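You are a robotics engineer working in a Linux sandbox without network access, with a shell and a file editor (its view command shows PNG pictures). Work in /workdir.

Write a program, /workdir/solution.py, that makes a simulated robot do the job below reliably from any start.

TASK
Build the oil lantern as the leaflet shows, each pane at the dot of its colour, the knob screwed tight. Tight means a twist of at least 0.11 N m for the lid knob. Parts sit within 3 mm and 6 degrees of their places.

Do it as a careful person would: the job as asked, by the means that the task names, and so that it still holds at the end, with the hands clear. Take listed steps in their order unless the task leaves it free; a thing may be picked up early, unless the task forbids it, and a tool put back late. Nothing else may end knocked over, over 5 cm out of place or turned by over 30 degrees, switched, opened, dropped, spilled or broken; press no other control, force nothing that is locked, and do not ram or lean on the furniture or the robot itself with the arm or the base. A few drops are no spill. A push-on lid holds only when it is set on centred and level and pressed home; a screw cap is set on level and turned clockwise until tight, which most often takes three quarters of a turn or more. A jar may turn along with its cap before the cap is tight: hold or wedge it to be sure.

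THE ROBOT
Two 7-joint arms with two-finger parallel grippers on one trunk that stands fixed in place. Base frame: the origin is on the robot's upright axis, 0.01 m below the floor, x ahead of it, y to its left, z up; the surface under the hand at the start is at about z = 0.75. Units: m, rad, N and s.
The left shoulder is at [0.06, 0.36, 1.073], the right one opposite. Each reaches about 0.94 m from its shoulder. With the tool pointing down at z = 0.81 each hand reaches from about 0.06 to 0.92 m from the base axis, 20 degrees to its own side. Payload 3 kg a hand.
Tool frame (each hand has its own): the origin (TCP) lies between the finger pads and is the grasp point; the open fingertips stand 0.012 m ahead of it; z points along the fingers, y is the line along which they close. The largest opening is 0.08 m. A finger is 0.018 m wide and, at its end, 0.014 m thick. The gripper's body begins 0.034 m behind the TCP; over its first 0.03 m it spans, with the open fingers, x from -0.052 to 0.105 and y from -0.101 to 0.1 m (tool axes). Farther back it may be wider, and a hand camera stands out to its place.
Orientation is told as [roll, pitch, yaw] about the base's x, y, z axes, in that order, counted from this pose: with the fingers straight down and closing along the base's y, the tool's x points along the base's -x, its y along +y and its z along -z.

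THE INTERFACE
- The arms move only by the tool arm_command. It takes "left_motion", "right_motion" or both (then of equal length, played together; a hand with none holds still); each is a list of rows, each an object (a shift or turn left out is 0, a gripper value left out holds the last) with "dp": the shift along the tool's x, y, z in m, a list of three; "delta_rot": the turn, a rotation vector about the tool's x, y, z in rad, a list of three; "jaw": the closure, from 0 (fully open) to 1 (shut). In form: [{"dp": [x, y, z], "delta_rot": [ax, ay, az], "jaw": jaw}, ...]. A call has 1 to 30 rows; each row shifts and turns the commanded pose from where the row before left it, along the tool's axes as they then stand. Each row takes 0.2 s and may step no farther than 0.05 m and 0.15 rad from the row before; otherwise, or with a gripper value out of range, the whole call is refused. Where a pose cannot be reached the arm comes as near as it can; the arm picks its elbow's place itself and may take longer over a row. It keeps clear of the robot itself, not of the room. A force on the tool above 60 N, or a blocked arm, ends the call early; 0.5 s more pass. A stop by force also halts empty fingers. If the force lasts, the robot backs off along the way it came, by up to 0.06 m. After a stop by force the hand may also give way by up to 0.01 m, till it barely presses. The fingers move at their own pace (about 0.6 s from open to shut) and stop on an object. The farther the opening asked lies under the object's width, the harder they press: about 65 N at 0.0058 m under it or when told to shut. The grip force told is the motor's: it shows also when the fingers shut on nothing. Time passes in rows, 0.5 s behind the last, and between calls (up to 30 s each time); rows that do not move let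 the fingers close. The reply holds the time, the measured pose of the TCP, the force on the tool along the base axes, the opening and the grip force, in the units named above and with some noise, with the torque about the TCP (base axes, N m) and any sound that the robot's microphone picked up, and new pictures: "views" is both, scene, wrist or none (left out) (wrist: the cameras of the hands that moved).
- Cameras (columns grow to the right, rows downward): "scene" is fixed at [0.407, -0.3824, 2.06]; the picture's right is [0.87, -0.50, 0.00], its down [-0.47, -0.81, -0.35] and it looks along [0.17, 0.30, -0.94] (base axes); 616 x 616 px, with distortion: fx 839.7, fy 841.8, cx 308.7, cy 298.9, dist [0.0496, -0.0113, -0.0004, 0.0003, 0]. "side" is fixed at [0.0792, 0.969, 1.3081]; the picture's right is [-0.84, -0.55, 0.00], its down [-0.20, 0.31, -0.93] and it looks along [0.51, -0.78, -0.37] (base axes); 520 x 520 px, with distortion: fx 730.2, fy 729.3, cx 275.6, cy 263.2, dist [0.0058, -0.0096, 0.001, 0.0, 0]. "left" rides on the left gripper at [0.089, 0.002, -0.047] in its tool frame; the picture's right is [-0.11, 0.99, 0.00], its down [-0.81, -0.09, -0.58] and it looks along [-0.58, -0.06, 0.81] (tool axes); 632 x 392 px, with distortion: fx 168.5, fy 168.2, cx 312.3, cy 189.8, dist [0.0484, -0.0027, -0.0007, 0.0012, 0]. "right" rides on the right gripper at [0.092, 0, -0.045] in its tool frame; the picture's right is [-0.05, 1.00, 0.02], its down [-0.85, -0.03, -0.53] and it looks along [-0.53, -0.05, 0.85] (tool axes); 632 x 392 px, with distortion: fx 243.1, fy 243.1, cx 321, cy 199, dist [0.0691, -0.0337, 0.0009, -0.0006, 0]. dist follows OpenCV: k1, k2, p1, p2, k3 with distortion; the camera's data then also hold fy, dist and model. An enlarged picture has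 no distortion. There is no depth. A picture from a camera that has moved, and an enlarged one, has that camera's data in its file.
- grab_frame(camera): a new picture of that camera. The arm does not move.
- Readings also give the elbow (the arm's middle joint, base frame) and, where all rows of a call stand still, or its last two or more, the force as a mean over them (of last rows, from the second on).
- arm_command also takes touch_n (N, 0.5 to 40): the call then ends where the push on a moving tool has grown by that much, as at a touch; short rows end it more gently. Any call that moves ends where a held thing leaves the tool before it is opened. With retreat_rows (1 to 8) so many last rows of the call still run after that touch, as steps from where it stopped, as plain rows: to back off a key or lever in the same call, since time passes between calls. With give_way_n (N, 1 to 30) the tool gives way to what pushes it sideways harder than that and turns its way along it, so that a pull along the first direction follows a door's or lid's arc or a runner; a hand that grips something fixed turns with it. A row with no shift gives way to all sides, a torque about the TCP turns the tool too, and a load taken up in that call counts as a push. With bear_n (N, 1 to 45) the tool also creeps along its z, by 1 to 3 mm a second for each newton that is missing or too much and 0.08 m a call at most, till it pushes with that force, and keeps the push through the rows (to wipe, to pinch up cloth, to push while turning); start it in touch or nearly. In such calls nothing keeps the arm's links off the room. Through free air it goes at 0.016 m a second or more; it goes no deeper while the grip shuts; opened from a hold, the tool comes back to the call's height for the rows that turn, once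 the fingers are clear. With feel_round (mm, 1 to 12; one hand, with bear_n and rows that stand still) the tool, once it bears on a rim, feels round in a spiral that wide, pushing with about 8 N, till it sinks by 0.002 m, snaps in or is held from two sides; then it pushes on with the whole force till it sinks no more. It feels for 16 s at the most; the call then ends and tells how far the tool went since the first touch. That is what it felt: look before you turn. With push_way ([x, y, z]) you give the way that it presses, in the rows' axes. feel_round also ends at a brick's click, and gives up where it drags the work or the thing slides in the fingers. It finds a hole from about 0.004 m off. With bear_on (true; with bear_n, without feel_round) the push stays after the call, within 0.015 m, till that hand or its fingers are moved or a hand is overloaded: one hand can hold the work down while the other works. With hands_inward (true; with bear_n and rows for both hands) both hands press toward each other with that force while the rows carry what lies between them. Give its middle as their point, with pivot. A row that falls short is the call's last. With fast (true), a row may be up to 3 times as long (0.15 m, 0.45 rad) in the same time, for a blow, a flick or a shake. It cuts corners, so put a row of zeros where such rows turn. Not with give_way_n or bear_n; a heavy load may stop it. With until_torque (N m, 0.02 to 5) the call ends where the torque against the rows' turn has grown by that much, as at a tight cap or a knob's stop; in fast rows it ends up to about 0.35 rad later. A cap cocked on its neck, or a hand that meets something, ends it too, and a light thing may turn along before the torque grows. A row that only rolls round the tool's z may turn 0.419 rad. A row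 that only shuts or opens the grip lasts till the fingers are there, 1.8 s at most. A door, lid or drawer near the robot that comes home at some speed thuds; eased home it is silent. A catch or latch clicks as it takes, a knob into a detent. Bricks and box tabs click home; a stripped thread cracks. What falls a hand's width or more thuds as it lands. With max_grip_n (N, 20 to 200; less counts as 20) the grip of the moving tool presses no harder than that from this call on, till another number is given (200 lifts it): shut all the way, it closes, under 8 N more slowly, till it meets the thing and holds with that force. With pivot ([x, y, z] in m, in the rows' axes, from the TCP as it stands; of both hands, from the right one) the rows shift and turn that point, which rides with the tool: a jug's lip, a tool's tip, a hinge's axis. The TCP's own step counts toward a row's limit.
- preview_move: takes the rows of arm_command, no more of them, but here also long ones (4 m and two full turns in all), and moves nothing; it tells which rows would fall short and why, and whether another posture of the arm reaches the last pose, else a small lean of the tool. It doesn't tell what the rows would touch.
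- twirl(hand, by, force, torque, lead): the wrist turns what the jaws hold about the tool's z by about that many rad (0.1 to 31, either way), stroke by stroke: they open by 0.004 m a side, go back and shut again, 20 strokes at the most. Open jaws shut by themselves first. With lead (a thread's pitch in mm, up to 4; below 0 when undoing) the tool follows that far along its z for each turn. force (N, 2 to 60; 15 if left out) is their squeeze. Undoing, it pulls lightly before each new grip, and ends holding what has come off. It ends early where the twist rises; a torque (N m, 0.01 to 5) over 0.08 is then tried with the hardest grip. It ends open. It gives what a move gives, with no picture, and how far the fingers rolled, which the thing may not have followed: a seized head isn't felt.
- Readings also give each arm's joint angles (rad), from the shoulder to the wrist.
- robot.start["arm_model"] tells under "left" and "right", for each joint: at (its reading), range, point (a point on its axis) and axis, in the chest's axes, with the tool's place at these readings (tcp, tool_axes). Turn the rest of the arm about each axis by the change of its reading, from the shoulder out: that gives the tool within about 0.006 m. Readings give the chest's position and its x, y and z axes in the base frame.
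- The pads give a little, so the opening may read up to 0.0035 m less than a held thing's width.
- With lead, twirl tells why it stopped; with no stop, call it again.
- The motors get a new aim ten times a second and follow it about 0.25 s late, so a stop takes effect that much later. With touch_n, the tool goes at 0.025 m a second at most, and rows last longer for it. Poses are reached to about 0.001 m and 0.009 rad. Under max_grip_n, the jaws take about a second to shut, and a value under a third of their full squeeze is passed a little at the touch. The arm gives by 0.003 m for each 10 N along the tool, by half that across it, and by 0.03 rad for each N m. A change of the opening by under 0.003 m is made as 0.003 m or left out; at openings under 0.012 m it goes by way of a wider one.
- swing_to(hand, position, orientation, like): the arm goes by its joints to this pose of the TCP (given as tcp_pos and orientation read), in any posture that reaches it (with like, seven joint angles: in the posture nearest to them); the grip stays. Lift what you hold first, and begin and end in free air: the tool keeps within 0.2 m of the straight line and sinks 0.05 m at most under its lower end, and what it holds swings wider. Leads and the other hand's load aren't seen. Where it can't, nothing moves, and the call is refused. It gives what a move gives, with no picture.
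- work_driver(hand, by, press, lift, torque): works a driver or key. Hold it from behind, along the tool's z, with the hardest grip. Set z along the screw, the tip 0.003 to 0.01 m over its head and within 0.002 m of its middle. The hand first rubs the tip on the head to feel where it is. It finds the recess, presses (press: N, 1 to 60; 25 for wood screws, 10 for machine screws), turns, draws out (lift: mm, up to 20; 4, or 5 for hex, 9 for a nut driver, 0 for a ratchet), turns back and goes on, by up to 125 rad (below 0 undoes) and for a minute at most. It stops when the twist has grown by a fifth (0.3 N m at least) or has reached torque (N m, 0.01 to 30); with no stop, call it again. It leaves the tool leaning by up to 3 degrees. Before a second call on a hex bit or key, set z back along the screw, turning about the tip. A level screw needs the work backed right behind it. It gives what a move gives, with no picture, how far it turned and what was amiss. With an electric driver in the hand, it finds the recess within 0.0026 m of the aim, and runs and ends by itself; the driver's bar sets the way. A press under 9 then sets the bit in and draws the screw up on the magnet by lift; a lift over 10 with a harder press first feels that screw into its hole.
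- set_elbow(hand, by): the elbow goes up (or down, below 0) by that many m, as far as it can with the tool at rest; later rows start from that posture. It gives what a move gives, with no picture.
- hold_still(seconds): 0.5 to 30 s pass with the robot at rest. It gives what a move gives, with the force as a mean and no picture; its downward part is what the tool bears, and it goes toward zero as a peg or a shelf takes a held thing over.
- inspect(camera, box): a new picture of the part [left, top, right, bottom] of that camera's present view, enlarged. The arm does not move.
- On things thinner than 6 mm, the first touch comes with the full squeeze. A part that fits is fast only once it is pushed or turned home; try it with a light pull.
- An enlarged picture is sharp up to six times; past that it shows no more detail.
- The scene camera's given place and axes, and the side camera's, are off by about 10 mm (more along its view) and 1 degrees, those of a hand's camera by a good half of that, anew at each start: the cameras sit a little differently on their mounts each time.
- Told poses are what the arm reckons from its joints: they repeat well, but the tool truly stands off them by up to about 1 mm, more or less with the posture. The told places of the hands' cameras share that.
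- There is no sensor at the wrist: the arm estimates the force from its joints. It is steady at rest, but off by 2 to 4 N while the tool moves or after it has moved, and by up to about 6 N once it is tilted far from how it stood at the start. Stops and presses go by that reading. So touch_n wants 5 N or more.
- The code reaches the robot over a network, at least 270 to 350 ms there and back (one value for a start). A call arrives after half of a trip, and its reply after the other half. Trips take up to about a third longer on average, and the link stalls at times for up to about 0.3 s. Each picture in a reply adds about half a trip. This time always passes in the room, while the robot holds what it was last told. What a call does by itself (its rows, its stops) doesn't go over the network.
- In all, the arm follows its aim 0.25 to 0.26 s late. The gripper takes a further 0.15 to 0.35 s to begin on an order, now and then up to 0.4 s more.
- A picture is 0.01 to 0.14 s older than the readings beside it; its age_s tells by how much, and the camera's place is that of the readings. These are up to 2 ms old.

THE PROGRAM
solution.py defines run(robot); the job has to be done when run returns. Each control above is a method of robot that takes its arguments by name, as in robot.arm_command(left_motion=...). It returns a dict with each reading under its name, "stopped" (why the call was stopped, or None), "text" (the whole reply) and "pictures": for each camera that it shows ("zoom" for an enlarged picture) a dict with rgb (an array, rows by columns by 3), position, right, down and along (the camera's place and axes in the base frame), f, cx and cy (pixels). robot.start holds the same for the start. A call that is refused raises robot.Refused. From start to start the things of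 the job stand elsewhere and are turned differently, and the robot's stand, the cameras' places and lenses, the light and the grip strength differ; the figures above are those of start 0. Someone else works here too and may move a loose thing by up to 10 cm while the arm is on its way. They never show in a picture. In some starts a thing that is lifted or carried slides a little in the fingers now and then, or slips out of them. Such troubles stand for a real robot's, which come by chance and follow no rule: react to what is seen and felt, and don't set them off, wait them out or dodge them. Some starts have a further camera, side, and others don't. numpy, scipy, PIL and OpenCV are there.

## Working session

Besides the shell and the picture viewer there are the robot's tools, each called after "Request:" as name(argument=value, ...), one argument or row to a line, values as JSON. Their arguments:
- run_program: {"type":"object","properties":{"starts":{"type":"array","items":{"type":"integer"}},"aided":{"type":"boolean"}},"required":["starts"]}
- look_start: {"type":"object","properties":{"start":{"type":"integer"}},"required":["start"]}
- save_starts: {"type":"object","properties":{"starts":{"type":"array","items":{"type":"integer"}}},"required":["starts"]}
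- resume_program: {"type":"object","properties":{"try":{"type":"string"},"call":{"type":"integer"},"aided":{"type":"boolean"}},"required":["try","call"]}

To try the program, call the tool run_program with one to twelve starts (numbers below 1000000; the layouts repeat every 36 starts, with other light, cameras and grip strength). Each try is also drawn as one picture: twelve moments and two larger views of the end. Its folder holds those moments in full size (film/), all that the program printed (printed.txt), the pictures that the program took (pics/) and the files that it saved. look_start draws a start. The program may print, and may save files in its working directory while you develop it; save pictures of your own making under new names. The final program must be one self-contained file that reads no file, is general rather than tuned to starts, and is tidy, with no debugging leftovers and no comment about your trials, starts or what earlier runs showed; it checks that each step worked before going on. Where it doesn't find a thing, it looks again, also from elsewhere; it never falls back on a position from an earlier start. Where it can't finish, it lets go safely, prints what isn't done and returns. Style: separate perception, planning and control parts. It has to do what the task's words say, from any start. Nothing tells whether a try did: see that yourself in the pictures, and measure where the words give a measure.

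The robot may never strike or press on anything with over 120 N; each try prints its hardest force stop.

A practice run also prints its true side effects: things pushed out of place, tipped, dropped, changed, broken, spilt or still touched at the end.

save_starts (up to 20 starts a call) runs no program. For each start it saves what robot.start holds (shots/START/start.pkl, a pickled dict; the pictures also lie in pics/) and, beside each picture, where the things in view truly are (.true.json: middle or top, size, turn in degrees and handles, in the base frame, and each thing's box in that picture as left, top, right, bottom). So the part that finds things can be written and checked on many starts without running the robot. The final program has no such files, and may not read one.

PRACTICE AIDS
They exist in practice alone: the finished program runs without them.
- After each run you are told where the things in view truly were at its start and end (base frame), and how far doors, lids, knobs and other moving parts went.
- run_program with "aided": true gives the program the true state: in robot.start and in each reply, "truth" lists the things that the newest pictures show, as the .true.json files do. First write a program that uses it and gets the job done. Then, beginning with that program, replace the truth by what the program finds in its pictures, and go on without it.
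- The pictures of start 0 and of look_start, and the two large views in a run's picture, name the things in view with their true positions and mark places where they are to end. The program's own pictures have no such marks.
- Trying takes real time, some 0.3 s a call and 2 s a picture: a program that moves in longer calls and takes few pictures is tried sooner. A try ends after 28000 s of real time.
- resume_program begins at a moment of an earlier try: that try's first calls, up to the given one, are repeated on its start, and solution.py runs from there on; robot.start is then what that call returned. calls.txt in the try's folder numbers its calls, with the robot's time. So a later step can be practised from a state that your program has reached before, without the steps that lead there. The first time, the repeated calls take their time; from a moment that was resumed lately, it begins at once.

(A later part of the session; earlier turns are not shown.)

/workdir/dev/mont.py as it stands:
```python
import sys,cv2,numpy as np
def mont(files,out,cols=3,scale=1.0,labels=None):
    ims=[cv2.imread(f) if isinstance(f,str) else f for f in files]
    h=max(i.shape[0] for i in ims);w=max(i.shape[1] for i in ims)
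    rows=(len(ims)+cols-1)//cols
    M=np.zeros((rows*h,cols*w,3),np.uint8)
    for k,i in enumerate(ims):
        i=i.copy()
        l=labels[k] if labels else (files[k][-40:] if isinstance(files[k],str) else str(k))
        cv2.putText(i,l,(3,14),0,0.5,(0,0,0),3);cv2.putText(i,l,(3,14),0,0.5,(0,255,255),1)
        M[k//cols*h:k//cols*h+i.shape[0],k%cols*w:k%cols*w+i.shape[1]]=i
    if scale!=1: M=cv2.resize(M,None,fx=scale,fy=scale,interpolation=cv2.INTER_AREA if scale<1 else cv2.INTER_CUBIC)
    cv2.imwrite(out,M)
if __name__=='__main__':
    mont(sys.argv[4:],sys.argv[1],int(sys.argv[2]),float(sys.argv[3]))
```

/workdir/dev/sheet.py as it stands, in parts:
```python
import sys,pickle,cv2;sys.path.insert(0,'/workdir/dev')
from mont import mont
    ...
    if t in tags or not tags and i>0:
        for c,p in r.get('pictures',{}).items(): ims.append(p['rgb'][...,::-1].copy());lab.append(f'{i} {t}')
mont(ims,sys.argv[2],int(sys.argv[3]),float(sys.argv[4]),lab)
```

View /workdir/view/m1.png

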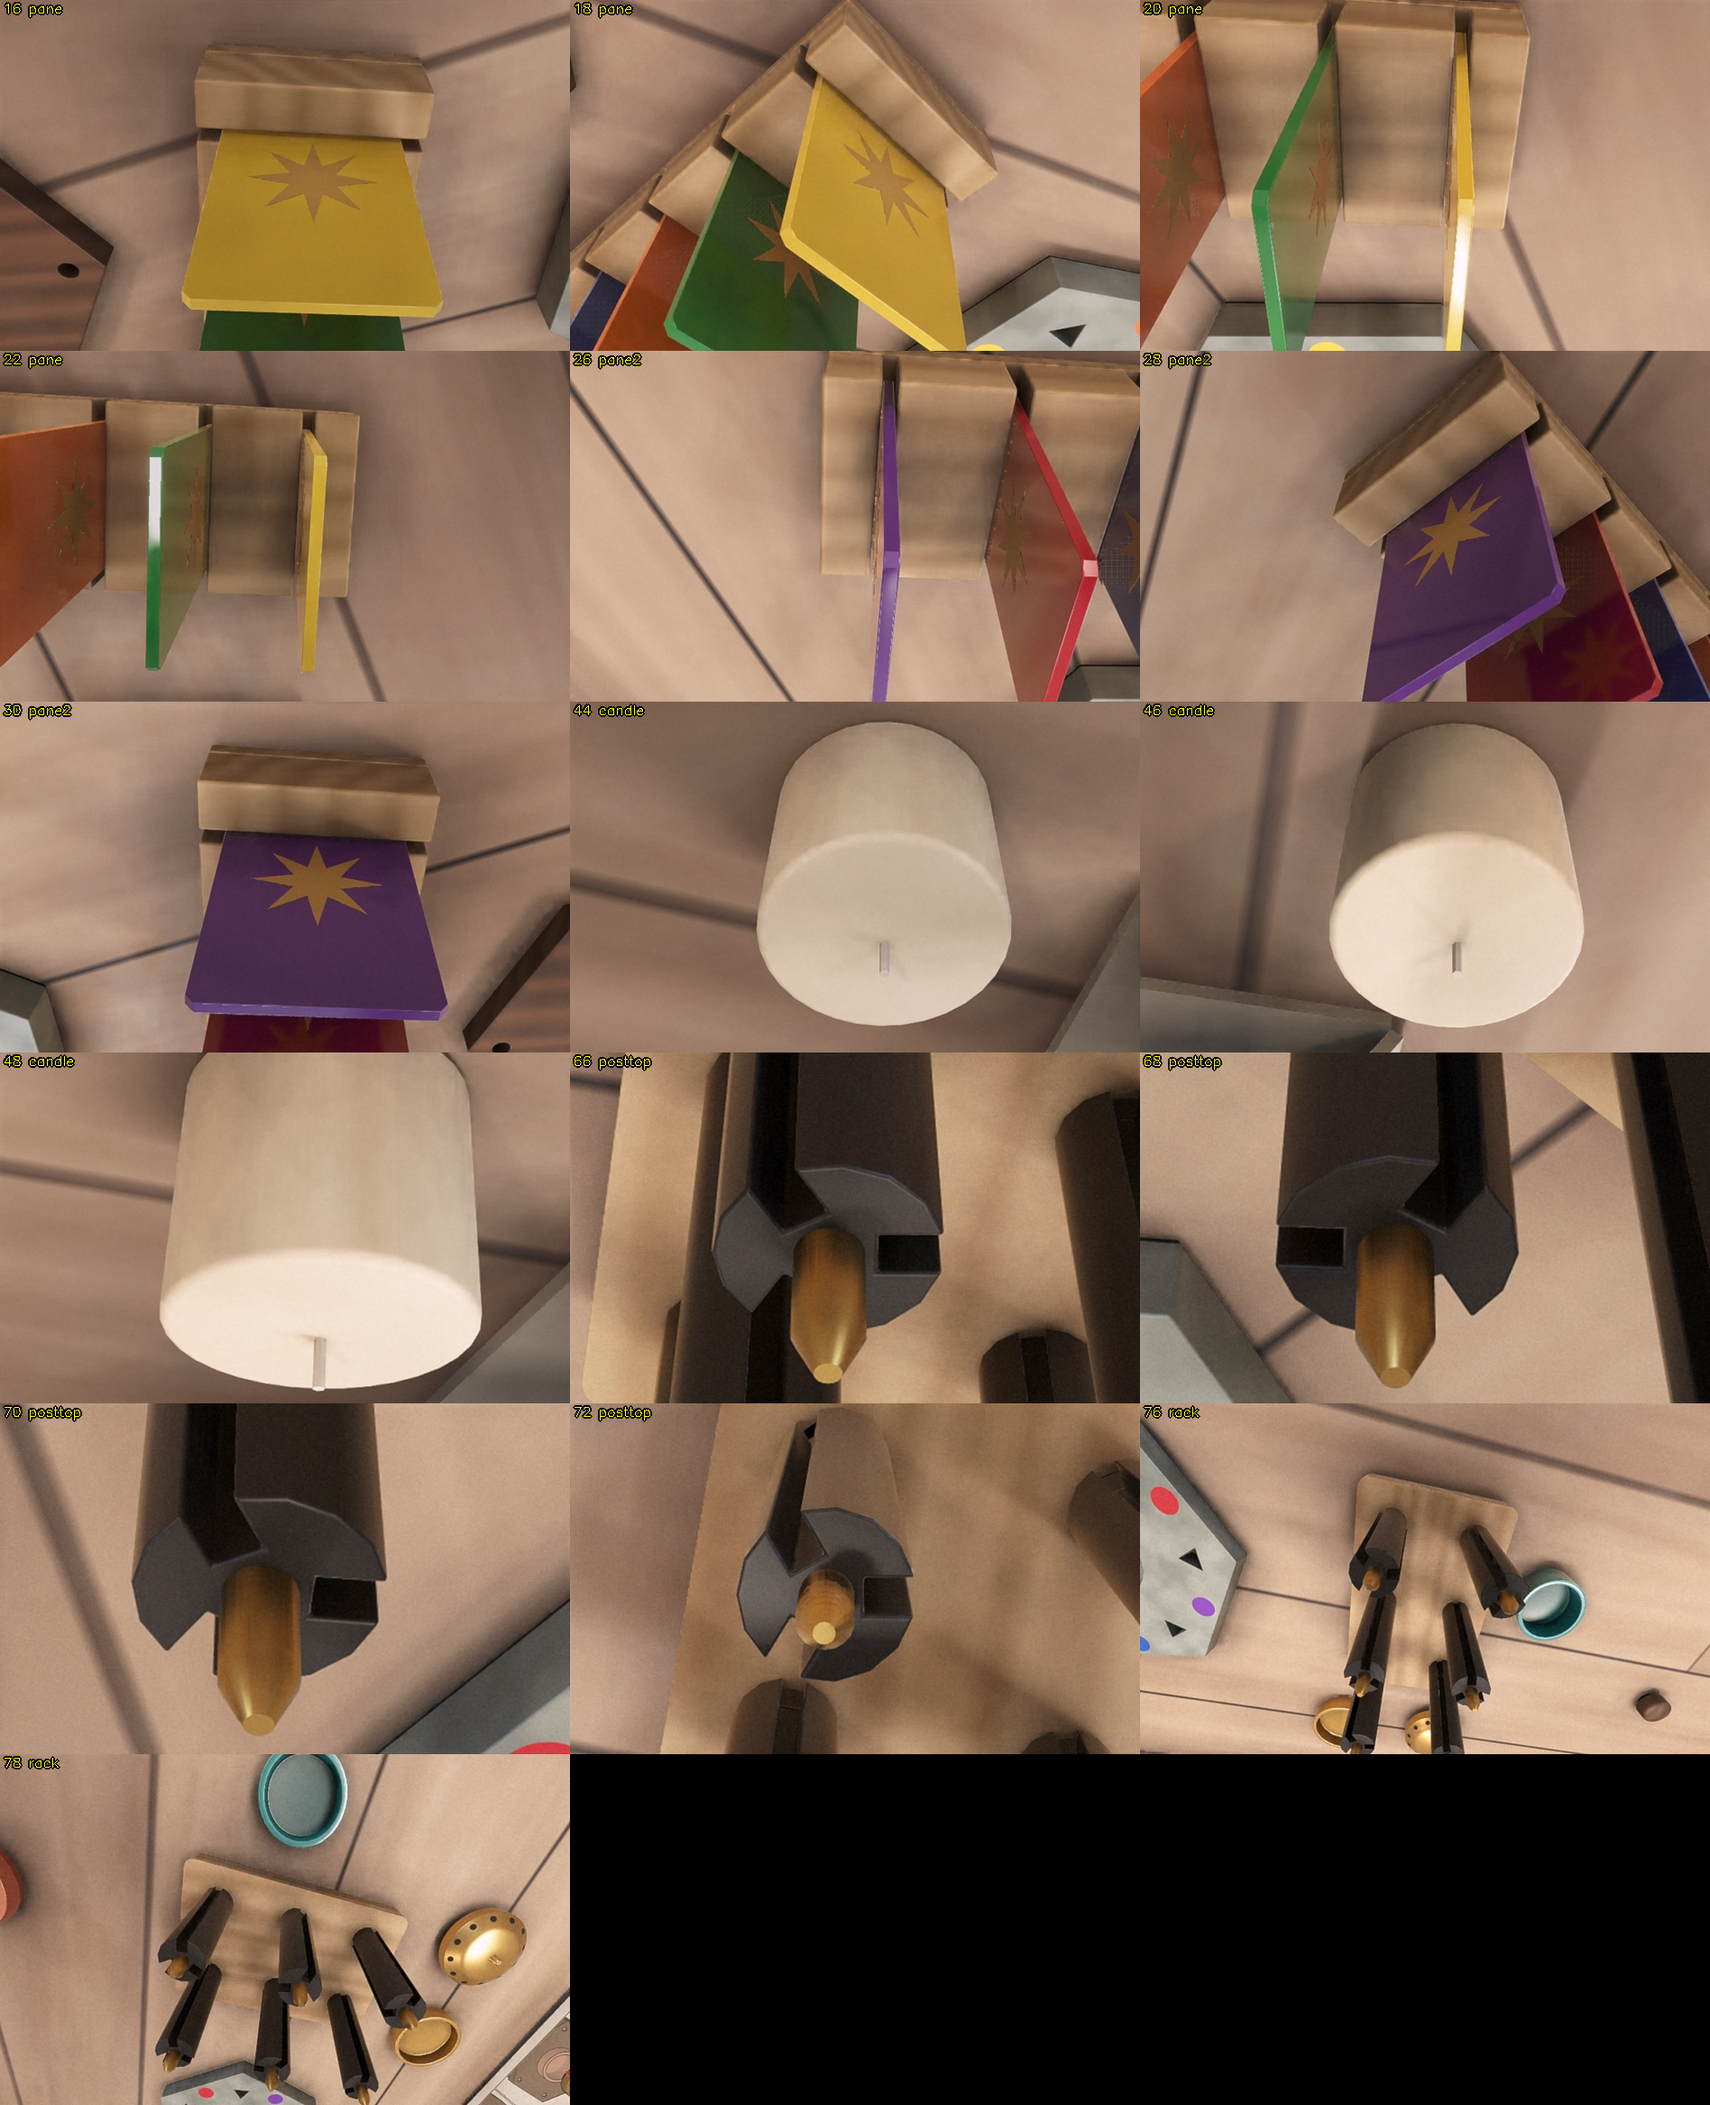

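View /workdir/view/m2.png

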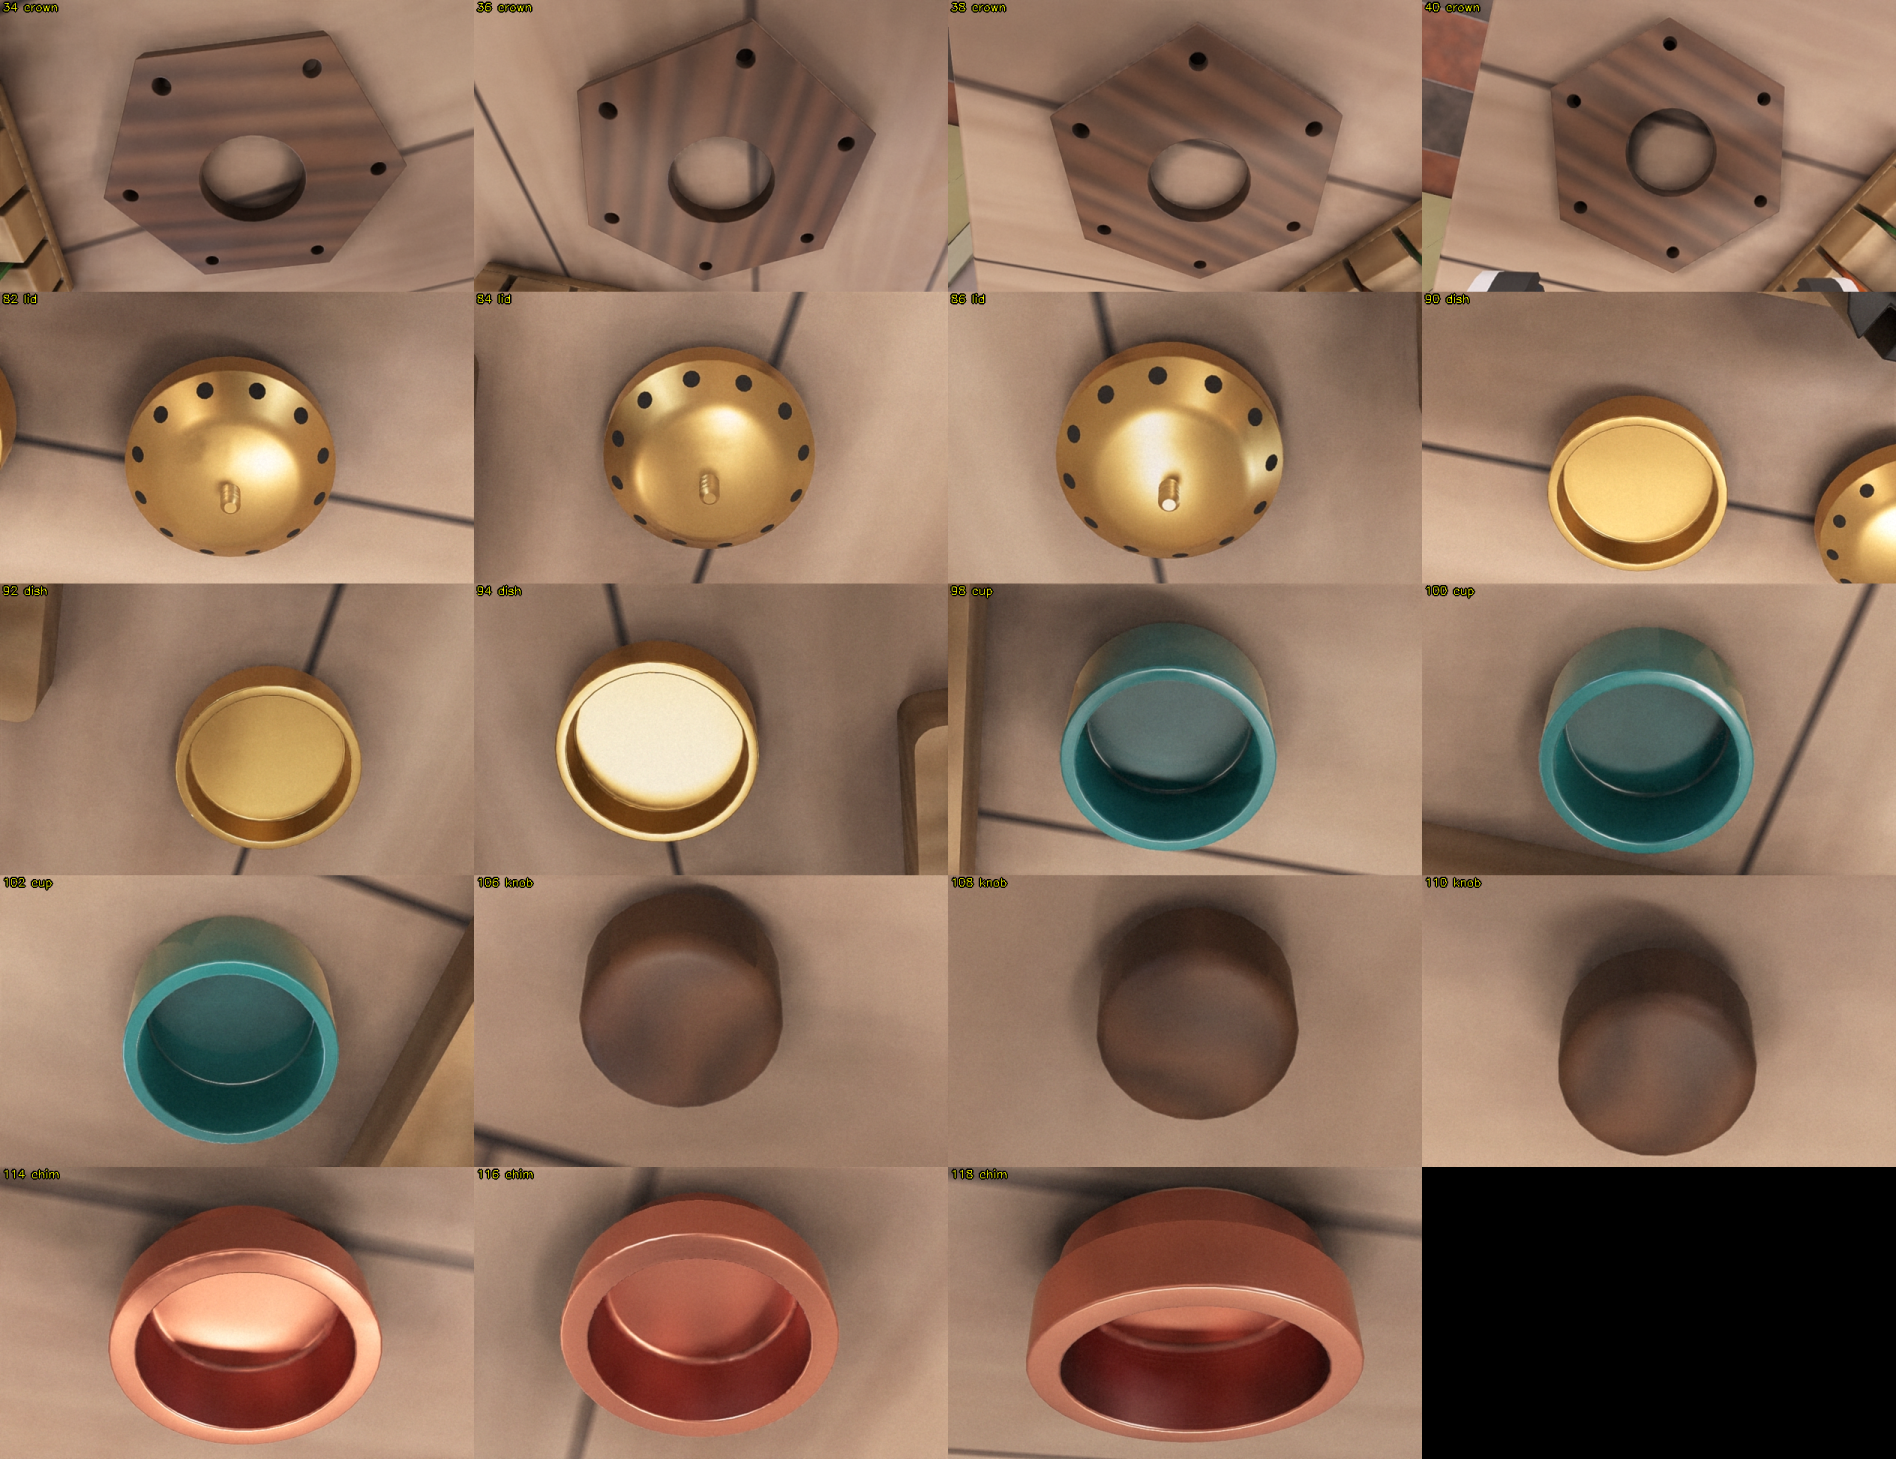

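```bash
cd /workdir; mkdir -p src; cat > src/00_head.py <<'E'
"""Builds the oil lantern with two arms.

Geometry    poses, and models of the kit's parts
Perception  finds parts by fitting the models' edges to pictures
Planning    arm kinematics, clearance, choice of grips and ways
Control     moves an arm, grips, feels and presses
Job         the leaflet's steps, each checked before the next
"""
import itertools

import cv2
import numpy as np
from scipy import ndimage
from scipy.optimize import linear_sum_assignment
from scipy.spatial.transform import Rotation

MM = 0.001
DEG = np.pi / 180
SIXTH = np.pi / 3
EX, EY, UP = np.eye(3)
HANDS = ("left", "right")


class Trouble(Exception):
    """Something did not work out; the text tells what."""


E
cat > src/10_geometry.py <<'E'
# ---------------------------------------------------------------------------
# Geometry
# ---------------------------------------------------------------------------

def rot(vector):
    return Rotation.from_rotvec(vector).as_matrix()


def rotvec(matrix):
    return Rotation.from_matrix(matrix).as_rotvec()


def norm(vectors):
    return np.linalg.norm(vectors, axis=-1)


def unit(vectors):
    return vectors / np.maximum(norm(vectors), 1e-12)[..., None]


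def heading(angle):
    """Level unit vectors at these angles."""
    return np.stack([np.cos(angle), np.sin(angle), np.zeros_like(angle)], axis=-1)


def bearing(vector):
    return np.arctan2(vector[..., 1], vector[..., 0])


def wrap(angle, period=2 * np.pi):
    return (angle + period / 2) % period - period / 2


def level(vector):
    return vector * (1, 1, 0)


class Pose:
    """A frame: its origin p, and its axes as the columns of R."""

    def __init__(self, p=(0, 0, 0), R=None):
        self.p = np.array(p, float)
        self.R = np.eye(3) if R is None else np.array(R, float)

    @classmethod
    def upright(cls, p, yaw=0.0):
        return cls(p, rot(UP * yaw))

    def __matmul__(self, other):
        return Pose(self(other.p), self.R @ other.R)

    def __call__(self, points):
        return np.asarray(points) @ self.R.T + self.p

    def local(self, points):
        return (np.asarray(points) - self.p) @ self.R

    def inverse(self):
        return Pose(-self.p @ self.R, self.R.T)

    def shifted(self, by):
        return Pose(self.p + by, self.R)

    def turned(self, vector, about=None):
        about = self.p if about is None else about
        turn = rot(vector)
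        return Pose(about + turn @ (self.p - about), turn @ self.R)

    def toward(self, other, share):
        turn = rotvec(self.R.T @ other.R)
        return Pose(self.p + share * (other.p - self.p), self.R @ rot(share * turn))

    def angle_to(self, other):
        return norm(rotvec(self.R.T @ other.R))

    @property
    def yaw(self):
        return bearing(self.R[:, 0])

    @property
    def lean(self):
        return np.arccos(np.clip(self.R[2, 2], -1, 1))


def ring(count, radius, start=0.0):
    """Points spaced evenly round a circle, as x and y."""
    return radius * heading(start + np.arange(count) * 2 * np.pi / count)[:, :2]


def line_edge(a, b, step):
    """Points along a straight edge, each with the edge's direction."""
    a, b = np.array(a, float), np.array(b, float)
    count = max(1, int(norm(b - a) / step))
    shares = (np.arange(count) + 1.0) / (count + 1)
    return np.hstack([a + shares[:, None] * (b - a), np.tile(unit(b - a), (count, 1))])


def circle_edge(centre, radius, step):
    count = max(8, int(2 * np.pi * radius / step))
    angles = np.arange(count) * 2 * np.pi / count
    return np.hstack([centre + radius * heading(angles), heading(angles + np.pi / 2)])


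def loop_edge(corners, step):
    return np.vstack([line_edge(a, b, step) for a, b in zip(corners, np.roll(corners, -1, 0))])


def at_height(outline, z):
    return np.column_stack([outline, np.full(len(outline), z)])


def within(outline, points):
    """Which of the plane points lie inside the polygon."""
    x, y = points[..., 0], points[..., 1]
    inside = np.zeros(x.shape, bool)
    for (x0, y0), (x1, y1) in zip(outline, np.roll(outline, -1, 0)):
        if y0 != y1:
            inside ^= ((y0 > y) != (y1 > y)) & (x < x0 + (y - y0) * (x1 - x0) / (y1 - y0))
    return inside


class Lathe:
    """A round solid; its profile of (radius, height) runs from the axis back to the axis."""

    def __init__(self, profile, step, smooth=()):
        self.profile, self.step = np.array(profile, float), step
        self.rims = [circle_edge(UP * z, r, step) for i, (r, z) in enumerate(self.profile)
                     if r > 0 and i not in smooth]

    def holds(self, points):
        return within(self.profile, np.stack([norm(points[..., :2]) + 1e-6, points[..., 2]], -1))

    def edges(self, eye):
        flanks = []
        for (r0, z0), (r1, z1) in zip(self.profile, self.profile[1:]):
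            if z1 - z0 > self.step:
                cosine = (r0 + (r1 - r0) * (eye[2] - z0) / (z1 - z0)) / max(norm(eye[:2]), 1e-6)
                if abs(cosine) < 1:
                    for way in heading(bearing(eye) + np.array([-1, 1]) * np.arccos(cosine)):
                        flanks.append(line_edge(way * r0 + UP * z0, way * r1 + UP * z1, self.step))
        return np.vstack(self.rims + flanks)


class Prism:
    """A polygon drawn out from low to high along z; order swaps the axes round."""

    def __init__(self, outline, low, high, step, side_step=None, order=(0, 1, 2)):
        self.outline, self.low, self.high = np.array(outline, float), low, high
        self.order = list(order)
        foot, top = at_height(self.outline, low), at_height(self.outline, high)
        lines = [loop_edge(foot, step), loop_edge(top, step)]
        lines += [line_edge(a, b, side_step or step) for a, b in zip(foot, top)]
        self.lines = np.vstack(lines)[:, self.order + [3 + i for i in order]]

    def holds(self, points):
        points = points[..., self.order]
        inside = (points[..., 2] > self.low) & (points[..., 2] < self.high)
        inside[inside] = within(self.outline, points[inside])
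        return inside

    def edges(self, eye):
        return self.lines


E
cat > src/20_view.py <<'E'
# ---------------------------------------------------------------------------
# Perception
# ---------------------------------------------------------------------------

def camera_pose(picture):
    axes = np.column_stack([picture["right"], picture["down"], picture["along"]])
    return Pose(picture["position"], rot(rotvec(axes)))


class View:
    """A picture with its lens and the best known pose of its camera."""

    def __init__(self, picture, pose, camera=None, tool=None):
        self.picture, self.pose, self.camera, self.tool = picture, pose, camera, tool
        self.rgb = np.asarray(picture["rgb"])
        self.size = np.array(self.rgb.shape[1::-1])
        self.focal = np.array([picture["f"], picture.get("fy", picture["f"])])
        self.middle = np.array([picture["cx"], picture["cy"]])
        self.dist = np.array(picture.get("dist", np.zeros(5)), float)
        self.kept = {}

    def project(self, points):
        local = self.pose.local(points)
        flat = local[..., :2] / np.maximum(local[..., 2:], 1e-3)
        if self.dist.any():
            k1, k2, p1, p2, k3 = self.dist
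            x, y = flat[..., 0], flat[..., 1]
            r2 = np.minimum(x * x + y * y, 2.5)
            gain = 1 + r2 * (k1 + r2 * (k2 + r2 * k3))
            flat = np.stack([x * gain + 2 * p1 * x * y + p2 * (r2 + 2 * x * x),
                             y * gain + p1 * (r2 + 2 * y * y) + 2 * p2 * x * y], -1)
        return flat * self.focal + self.middle

    def rays(self, pixels):
        flat = (np.array(pixels, float).reshape(-1, 1, 2) - self.middle) / self.focal
        flat = cv2.undistortPoints(flat, np.eye(3), self.dist)[:, 0]
        return unit(at_height(flat, 1.0) @ self.pose.R.T)

    def on_level(self, pixels, z):
        rays = self.rays(pixels)
        return self.pose.p + rays * (z - self.pose.p[2]) / rays[:, 2:]

    def shows(self, points, margin=3):
        pixels = self.project(points)
        return np.all((pixels > margin) & (pixels < self.size - 1 - margin), axis=-1)

    def pixel_size(self, point):
        """How much of the world one pixel spans at this point."""
        return max(self.pose.local(point)[2], 0.03) / self.focal[0]

    def sample(self, image, points):
        pixels = self.project(points).astype(np.float32)
        grid = pixels.reshape(-1, pixels.shape[-2], 2)
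        values = cv2.remap(image, grid, None, cv2.INTER_LINEAR, borderMode=cv2.BORDER_REPLICATE)
        return values.reshape(pixels.shape[:-1] + image.shape[2:])

    def colours(self, points):
        return self.sample(self.rgb, points).astype(float)

    def tones(self, blur):
        """The picture's logarithm, smoothed: edges count alike in light and shade."""
        key = ("tones", round(max(blur, 0.7), 1))
        if key not in self.kept:
            tones = np.log(self.rgb.astype(np.float32) + 40)
            self.kept[key] = cv2.GaussianBlur(tones, (0, 0), key[1])
        return self.kept[key]


E
cat > dev/meas.py <<'E'
import sys,pickle; sys.path.insert(0,'/workdir/dev')
for f in('00_head','10_geometry','20_view'): exec(open(f'/workdir/src/{f}.py').read())
from mont import mont
np.set_printoptions(precision=3,suppress=True,linewidth=170)
def visible(solids,E,eye):
    d=unit(eye-E[:,:3]);t=np.r_[np.arange(0.6,6,0.6),np.arange(6,120,1.5)]
    P=E[:,None,:3]+d[:,None]*t[:,None]
    hid=np.zeros(len(E),bool)
    for s in solids: hid|=s.holds(P).any(1)
    return ~hid
def offsets(v,P,T,L):
    n=unit(np.cross(T,P-v.pose.p));px=v.pixel_size(P.mean(0));L=max(L,2.5*px)
    t=np.arange(-L,L+1e-9,px/2);im=v.tones(0.8)
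    prof=sum(v.sample(im,P[:,None]+n[:,None]*t[:,None]+T[:,None]*a*px) for a in(-2,-1,0,1,2))/5
    g=norm(prof[:,2:]-prof[:,:-2]);t=t[1:-1]
    pk=(g[:,1:-1]>=g[:,:-2])&(g[:,1:-1]>g[:,2:])
    sc=np.where(pk,np.sqrt(g[:,1:-1])*np.exp(-(t[1:-1]/L)**2),0);k=sc.argmax(1)+1;i=np.arange(len(P))
    a,b,c=g[i,k-1],g[i,k],g[i,k+1]
    off=t[k]+px/2*0.5*(a-c)/np.minimum(a-2*b+c,-1e-9)
    ok=(sc.max(1)>0)&(b>0.025)&v.shows(P,6)
    return n,off,ok
def genfit(views,model,x0,sig,Ls=(4,3,2,1.5,1,0.7,0.5,0.5),camfun=None,draw=None):
    """model(x)->(pose,solids,marks) in mm"""
    x=np.array(x0,float);sig=np.array(sig,float)
    def pts(x,v,eye=None):
        pose,solids,marks=model(x)
        vp=v.pose if camfun is None else v.pose@camfun(x)
        eye=pose.local(vp.p)/MM
        E=np.vstack([s.edges(eye) for s in solids]+marks)
        return pose(E[:,:3]*MM),E[:,3:]@pose.R.T,E,eye,solids,vp
    for L in Ls:
        J=[];r=[];D=[]
        for v in views:
            P,T,E,eye,solids,vp=pts(x,v);vis=visible(solids,E,eye)
            w=View(v.picture,vp);w.kept=v.kept
            n,off,ok=offsets(w,P,T,L*MM);ok&=vis
            cols=[]
            for j in range(len(x)):
                for h in(1e-5,-1e-5):
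                    x2=x.copy();x2[j]+=h;q=pts(x2,v)
                    if len(q[0])==len(P): break
                cols.append(((vp(q[5].local(q[0]))-P)*n).sum(1)/h)
            J.append(np.array(cols).T[ok]/MM);r.append(off[ok]/MM);D.append((w,P[vis],(P+n*off[:,None])[ok]))
        rs=r;J=np.vstack(J);r=np.concatenate(r);dx=np.zeros(len(x))
        for s in np.geomspace(L/2,max(L/8,0.12),8):
            w=1/(1+((r-J@dx)/s)**2)**2/0.3**2
            H=J.T@(J*w[:,None])+np.diag(1/sig**2)
            dx=np.linalg.solve(H,J.T@(w*r)-(x-x0)/sig**2)
        x+=dx
    print(x,'n',len(r),'med',np.median(abs(r)).round(3))
    if draw is not None:
        for w,P,Q in D:
            im=w.rgb[...,::-1].copy()
            for u in w.project(P): cv2.circle(im,tuple(np.round(u*8).astype(int)),8,(0,255,0),-1,cv2.LINE_AA,3)
            draw.append(im)
    return x
def load(f):
    L=pickle.load(open(f,'rb'));V={}
    for n,k,r,t in L:
        if n=='inspect': p=r['pictures']['zoom'];V.setdefault(t,[]).append(View(p,camera_pose(p),k['camera']))
    return V
def base(x):
    rs,rt,rd,dd,rh,rr=x[4:10]
    marks=[circle_edge(np.r_[c,0],dd,3) for c in ring(6,rd,SIXTH/2)]+[circle_edge(np.zeros(3),rr,4),loop_edge(at_height(ring(6,rh),0),6)]
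    marks+=[loop_edge(at_height(c+ring(3,rt,k*SIXTH+np.pi),0),3) for k,c in enumerate(ring(6,rs))]
    return Pose.upright(x[:3]*MM,x[3]*DEG),[],marks
cf=lambda x:Pose(x[10:13]*MM,rot(x[13:16]*DEG))
if __name__=='__main__':
    V=load('/workdir/runs/006_start4/x1.pkl');dr=[];C={}
    for h,c0 in(('right',[-6.4,1.6,8,-.45,.8,-.55]),('left',[0]*6)):
        x=genfit(V['cal_'+h],base,np.r_[645.2,-78,756,-33.4,57.8,8.2,63,7,26.5,83,c0],[20]*4+[1]*6+[10]*3+[2]*3,Ls=(8,8,6,4,3,2,1,.6,.6),camfun=cf,draw=dr)
        C[h]=cf(x)
        for v in V['cal_'+h]:
            genfit([v],base,x,[5]*4+[1e-4]*12,Ls=(.8,.6),camfun=cf)
    pickle.dump({h:(c.p,c.R) for h,c in C.items()},open('/workdir/dev/cal4.pkl','wb'))
    mont(dr[::2],'/workdir/view/m1.png',3,0.8)
E
python3 dev/meas.py | cut -c1-150
```

```text
[645.194 -77.668 755.046 -34.349  57.934   7.799  63.131   6.846  30.591  73.004  -4.946   1.044   8.66   -0.528   0.315   0.306] n 1260 med 0.104
[645.129 -77.613 755.065 -34.34   57.934   7.799  63.131   6.846  30.591  73.004  -4.946   1.044   8.66   -0.528   0.315   0.306] n 211 med 0.082
[645.15  -77.697 754.903 -34.351  57.934   7.799  63.131   6.846  30.591  73.004  -4.946   1.044   8.66   -0.528   0.315   0.306] n 213 med 0.074
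[645.152 -77.59  754.878 -34.35   57.934   7.799  63.131   6.846  30.591  73.004  -4.946   1.044   8.66   -0.528   0.315   0.306] n 213 med 0.079
[645.25  -77.767 755.082 -34.347  57.934   7.799  63.131   6.846  30.591  73.004  -4.946   1.044   8.66   -0.528   0.315   0.306] n 214 med 0.088
[645.204 -77.655 755.109 -34.338  57.934   7.799  63.131   6.846  30.591  73.004  -4.946   1.044   8.66   -0.528   0.315   0.306] n 213 med 0.063
[645.133 -77.956 755.295 -34.427  57.934   7.799  63.131   6.846  30.591  73.004  -4.946   1.044   8.66   -0.528   0.315   0.306] n 206 med 0.147
[645.21  -78.063 755.685 -33.847  58.341   7.876  63.642   6.898  30.822  73.758  -0.351  -2.114   1.528  -0.399   0.96   -1.2  ] n 1273 med 0.132
[645.155 -77.917 755.887 -33.788  58.341   7.876  63.642   6.898  30.822  73.758  -0.351  -2.114   1.528  -0.399   0.96   -1.2  ] n 219 med 0.103
[645.17  -77.963 755.679 -33.852  58.341   7.876  63.642   6.898  30.822  73.758  -0.351  -2.114   1.528  -0.399   0.96   -1.2  ] n 220 med 0.106
[644.99  -78.127 755.402 -33.875  58.341   7.876  63.642   6.898  30.822  73.758  -0.351  -2.114   1.528  -0.399   0.96   -1.2  ] n 216 med 0.089
[645.219 -78.192 755.786 -33.818  58.341   7.876  63.642   6.898  30.822  73.758  -0.351  -2.114   1.528  -0.399   0.96   -1.2  ] n 216 med 0.083
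[645.197 -78.136 755.87  -33.888  58.341   7.876  63.642   6.898  30.822  73.758  -0.351  -2.114   1.528  -0.399   0.96   -1.2  ] n 221 med 0.072
[644.836 -77.565 756.183 -33.741  58.341   7.876  63.642   6.898  30.822  73.758  -0.351  -2.114   1.528  -0.399   0.96   -1.2  ] n 216 med 0.159
```

View /workdir/view/m1.png

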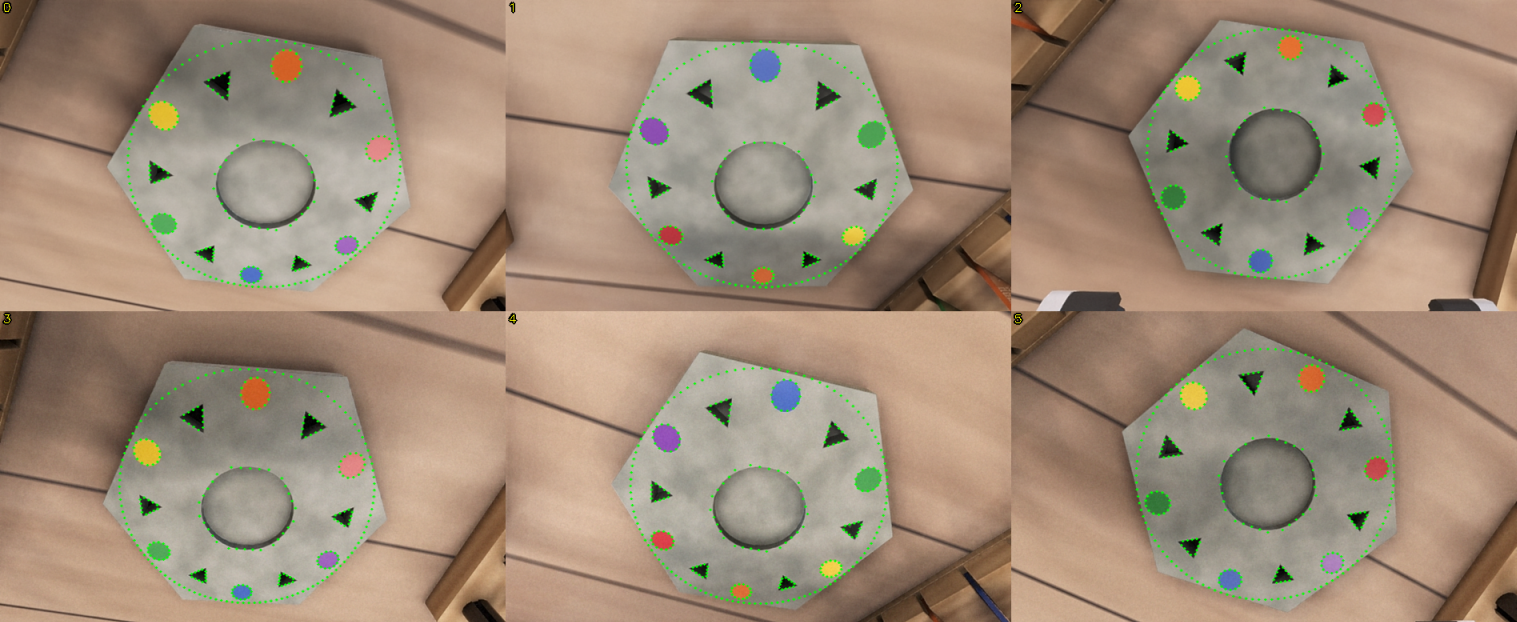

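```bash
cd /workdir; sed -i 's/rs,rt,rd,dd,rh,rr=x/rs,rt,rd,dd,rr,rh=x/' dev/meas.py; python3 dev/meas.py | cut -c1-150 | sed -n '1p;8p'; cat > dev/meas2.py <<'E'
from meas import *
V=load('/workdir/runs/006_start4/x1.pkl');C={h:Pose(*c) for h,c in pickle.load(open('/workdir/dev/cal4.pkl','rb')).items()}
for vs in V.values():
    for v in vs: v.pose=v.pose@C[v.camera]
def tri(vs,px):
    A=0;b=0
    for v,u in zip(vs,px):
        d=v.rays([u])[0];M=np.eye(3)-np.outer(d,d);A=A+M;b=b+M@v.pose.p
    return np.linalg.solve(A,b)/MM
if __name__=='__main__':
  dr=[]
  def cupm(x): R,r,H,f=x[3:7];return Pose(x[:3]*MM),[Lathe([(0,-H),(R,-H),(R,0),(r,0),(r,-f),(0,-f)],2.5)],[]
  def cyl(x): R,H=x[3:5];return Pose(x[:3]*MM),[Lathe([(0,-H),(R,-H),(R,0),(0,0)],2)],[]
  def chim(x): R,r,H,f,r2,h2=x[3:9];return Pose(x[:3]*MM),[Lathe([(0,-H),(r2,-H),(r2,-h2),(R,-h2),(R,0),(r,0),(r,-f),(0,-f)],2.5)],[]
  def run(tag,m,x0,sig,k=0,**kw):
    d=[];print(tag,end=' ');genfit(V[tag],m,np.array(x0,float),sig,draw=d,**kw);dr.extend(d[i] for i in np.atleast_1d(k))
  run('dish',cupm,[801,47,754,26,23,15,12],[3]*7)
  run('cup',cupm,[685,204,761,22,19,22,19],[3]*7)
  run('candle',cyl,[800,-356,766,18,27],[3]*5)
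  k=tri(V['knob'],[((682-474)/.75,(1030-876)/.75),((1197-948)/.75,(1037-876)/.75),((1657-1422)/.75,(1076-876)/.75)]);print(k)
  run('knob',cyl,[*k,11.5,k[2]-739],[3]*5)
  k=tri(V['chim'],[(245/.75,(1356-1168)/.75),((700-474)/.75,(1346-1168)/.75),((1195-948)/.75,(1378-1168)/.75)]);print(k)
  run('chim',chim,[*k,26,21,k[2]-739,18,23,12],[3]*9,k=[0,2])
  def crown(x): R,r,rp,rh,H=x[4:9];return Pose.upright(x[:3]*MM,x[3]*DEG),[Prism(ring(6,R),-H,0,5)],[circle_edge(np.zeros(3),r,3)]+[circle_edge(np.r_[c,0],rh,2) for c in ring(6,rp)]
  run('crown',crown,[497,-344,749,-115,71,23,58,3.5,10],[3]*9)
  def post(x):
    R,g,w,pr,ph,pt,pH=x[4:11];o=[]
    for a in np.arange(3)*120*DEG:
        M=rot(UP*a)[:2,:2];e=np.sqrt(R*R-w*w)
        o+=[M@q for q in[(e,-w),(g,-w),(g,w),(e,w)]]+[M@(R*heading(np.array(b*DEG))[:2]) for b in(45,75)]
    return Pose.upright(x[:3]*MM,x[3]*DEG),[Prism(o,-78,0,1,6),Lathe([(0,0),(pr,0),(pr,ph),(pt,pH),(0,pH)],1,smooth=(2,))],[]
  run('posttop',post,[630,102,837,-31,9.5,4.5,2,2.9,9,1,14],[2,2,2,5]+[1]*7,k=[0,1,3],Ls=(2,2,1.5,1,.7,.5,.4))
  def pane(x):
    W,T,H,c=x[6:10];o=[(-W+c,0),(W-c,0),(W,-c),(W,-55),(-W,-55),(-W,-c)]
    return Pose.upright(x[:3]*MM,x[3]*DEG)@Pose(R=rot(np.r_[x[4:6],0]*DEG)),[Prism(o,-T,T,2.5,1,order=(0,2,1))],[]
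  run('pane',pane,[516,-187,821,53,0,0,24.7,1.5,77,2],[3,3,3,2,3,1,1,1,1,1],k=[1])
  run('pane2',pane,[650,-287,821,53,0,0,24.7,1.5,77,2],[3,3,3,2,3,1,1,1,1,1],k=[])
  def lid(x):
    R,h,rd,zd,dd,sl,sr,z0,z1=x[4:13];m=[]
    for a in np.arange(12)*30*DEG:
        P=Pose.upright((0,0,0),a)@Pose((rd,0,zd),rot(EY*sl*DEG));e=circle_edge(np.zeros(3),dd,1.3);m.append(np.c_[P(e[:,:3]),e[:,3:]@P.R.T])
    return Pose.upright(x[:3]*MM,x[3]*DEG),[Lathe([(0,-h),(R,-h),(R,0),(0,0)],2.5),Lathe([(0,z0),(sr,z0),(sr,z1),(0,z1)],1)],m
  k=tri(V['lid'],[(230/.75,(508-292)/.75),((710-474)/.75,(498-292)/.75),((1169-948)/.75,(505-292)/.75)]);print('stud top',k)
  k2=tri(V['lid'],[(230/.75,(490-292)/.75),((708-474)/.75,(480-292)/.75),((1170-948)/.75,(486-292)/.75)]);print('stud foot',k2)
  d=V['lid'][0].on_level([(205/.75,(390-292)/.75)],.753)[0]/MM;print(d-k)
  run('lid',lid,[k[0],k[1],750,bearing(d-k)/DEG,26,4,23,3,1.8,45,2.3,k2[2]-750,k[2]-750],[2,2,4,5,2,2,2,2,1,10,1,3,3],k=[0],Ls=(3,2,2,1.5,1,.7,.5,.4))
  mont(dr,'/workdir/view/m1.png',3,1)
E
cd dev; python3 meas2.py
```

```text
[645.147 -77.669 755.07  -34.323  57.731   7.761  62.938   6.819  26.933  83.626  -5.137   1.275   9.191  -0.48    0.371   0.299] n 1649 med 0.089
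[645.163 -78.031 756.096 -33.733  57.954   7.841  63.172   6.844  27.004  83.974  -0.442  -2.176   2.547  -0.454   1.005  -1.305] n 1604 med 0.092
dish [801.27   46.24  754.726  26.013  23.097  14.171  11.769] n 537 med 0.081
cup [685.095 203.269 761.684  21.901  19.005  22.002  19.909] n 482 med 0.081
candle [ 800.053 -356.382  769.484   17.826   29.573] n 290 med 0.082
[783.996 318.27  755.312]
knob [784.229 318.17  755.346  11.399  13.083] n 177 med 0.126
[493.073 153.303 761.046]
chim [493.018 153.142 761.594  27.058  21.728  21.205  18.226  22.872  11.139] n 559 med 0.085
crown [ 497.002 -344.148  748.552 -115.415   70.902   24.589   57.842    3.485    8.752] n 847 med 0.103
posttop Traceback (most recent call last):
  File "/workdir/dev/meas2.py", line 32, in <module>
    run('posttop',post,[630,102,837,-31,9.5,4.5,2,2.9,9,1,14],[2,2,2,5]+[1]*7,k=[0,1,3],Ls=(2,2,1.5,1,.7,.5,.4))
    ~~~^^^^^^^^^^^^^^^^^^^^^^^^^^^^^^^^^^^^^^^^^^^^^^^^^^^^^^^^^^^^^^^^^^^^^^^^^^^^^^^^^^^^^^^^^^^^^^^^^^^^^^^^^
  File "/workdir/dev/meas2.py", line 16, in run
    d=[];print(tag,end=' ');genfit(V[tag],m,np.array(x0,float),sig,draw=d,**kw);dr.extend(d[i] for i in np.atleast_1d(k))
                            ~~~~~~^^^^^^^^^^^^^^^^^^^^^^^^^^^^^^^^^^^^^^^^^^^^^
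  File "/workdir/dev/meas.py", line 42, in genfit
    cols.append(((vp(q[5].local(q[0]))-P)*n).sum(1)/h)
                  ~~~~~~~~~~~~~~~~~~~~^~
ValueError: operands could not be broadcast together with shapes (438,3) (442,3) 
```

View /workdir/view/m1.png

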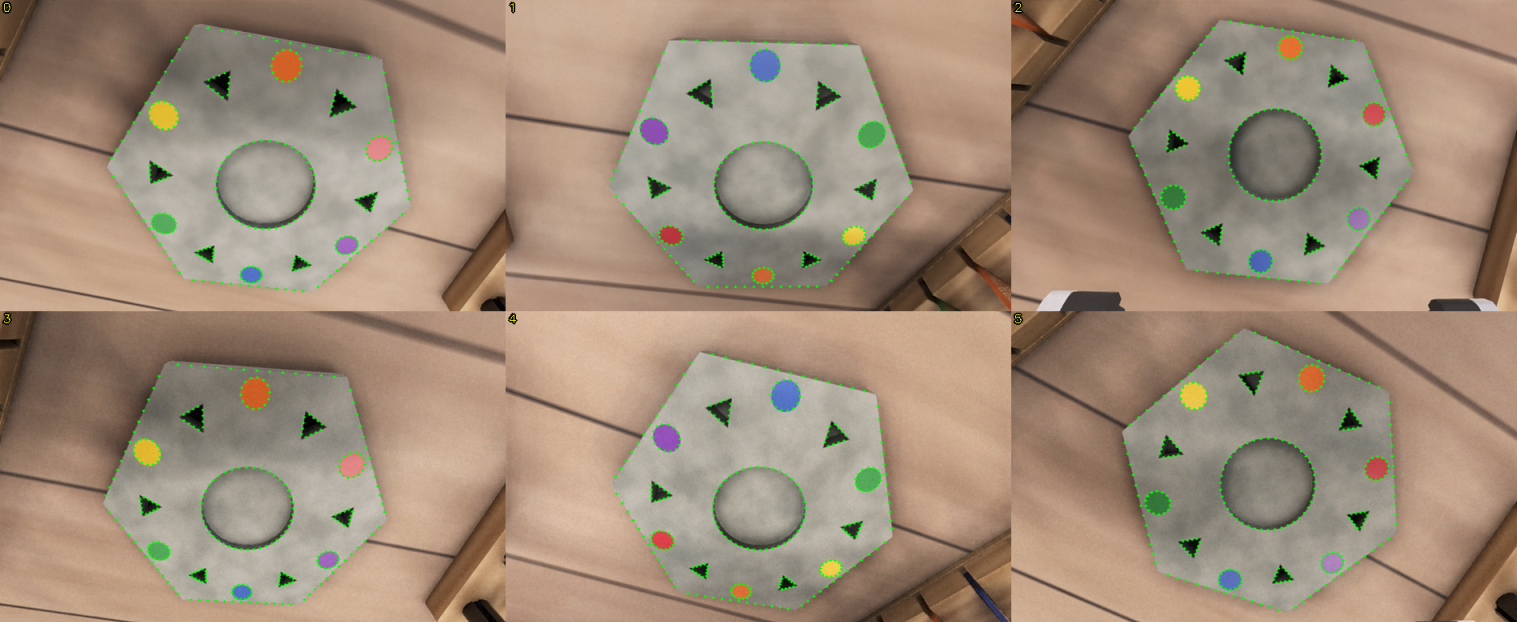

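```bash
cd /workdir/dev; sed -i 's/genfit(V\[tag\],m,np.array(x0,float),/genfit(V[tag],m,np.array(x0,float)+np.random.default_rng(0).random(len(x0))*0.01,/' meas2.py; python3 meas2.py | tail -8
```

```text
crown [ 497.002 -344.146  748.55  -115.415   70.902   24.59    57.843    3.487    8.746] n 847 med 0.103
posttop [630.598 101.925 839.084 -31.52    9.265   3.853   2.006   2.777   8.544   1.025  12.379] n 565 med 0.086
pane [ 515.684 -187.261  820.287   52.969    0.282    0.185   24.584    1.438   77.005    1.744] n 403 med 0.068
pane2 [ 649.726 -287.358  819.992   53.496   -1.007    0.393   24.655    1.37    77.005    1.801] n 276 med 0.067
stud top [813.552 126.976 771.968]
stud foot [813.314 126.985 763.926]
[-20.705  -5.841 -18.968]
lid [ 813.615  126.89   754.177 -165.757   26.139    8.444   23.14     3.222    1.926   41.54     2.455   11.038   15.852] n 619 med 0.087
```

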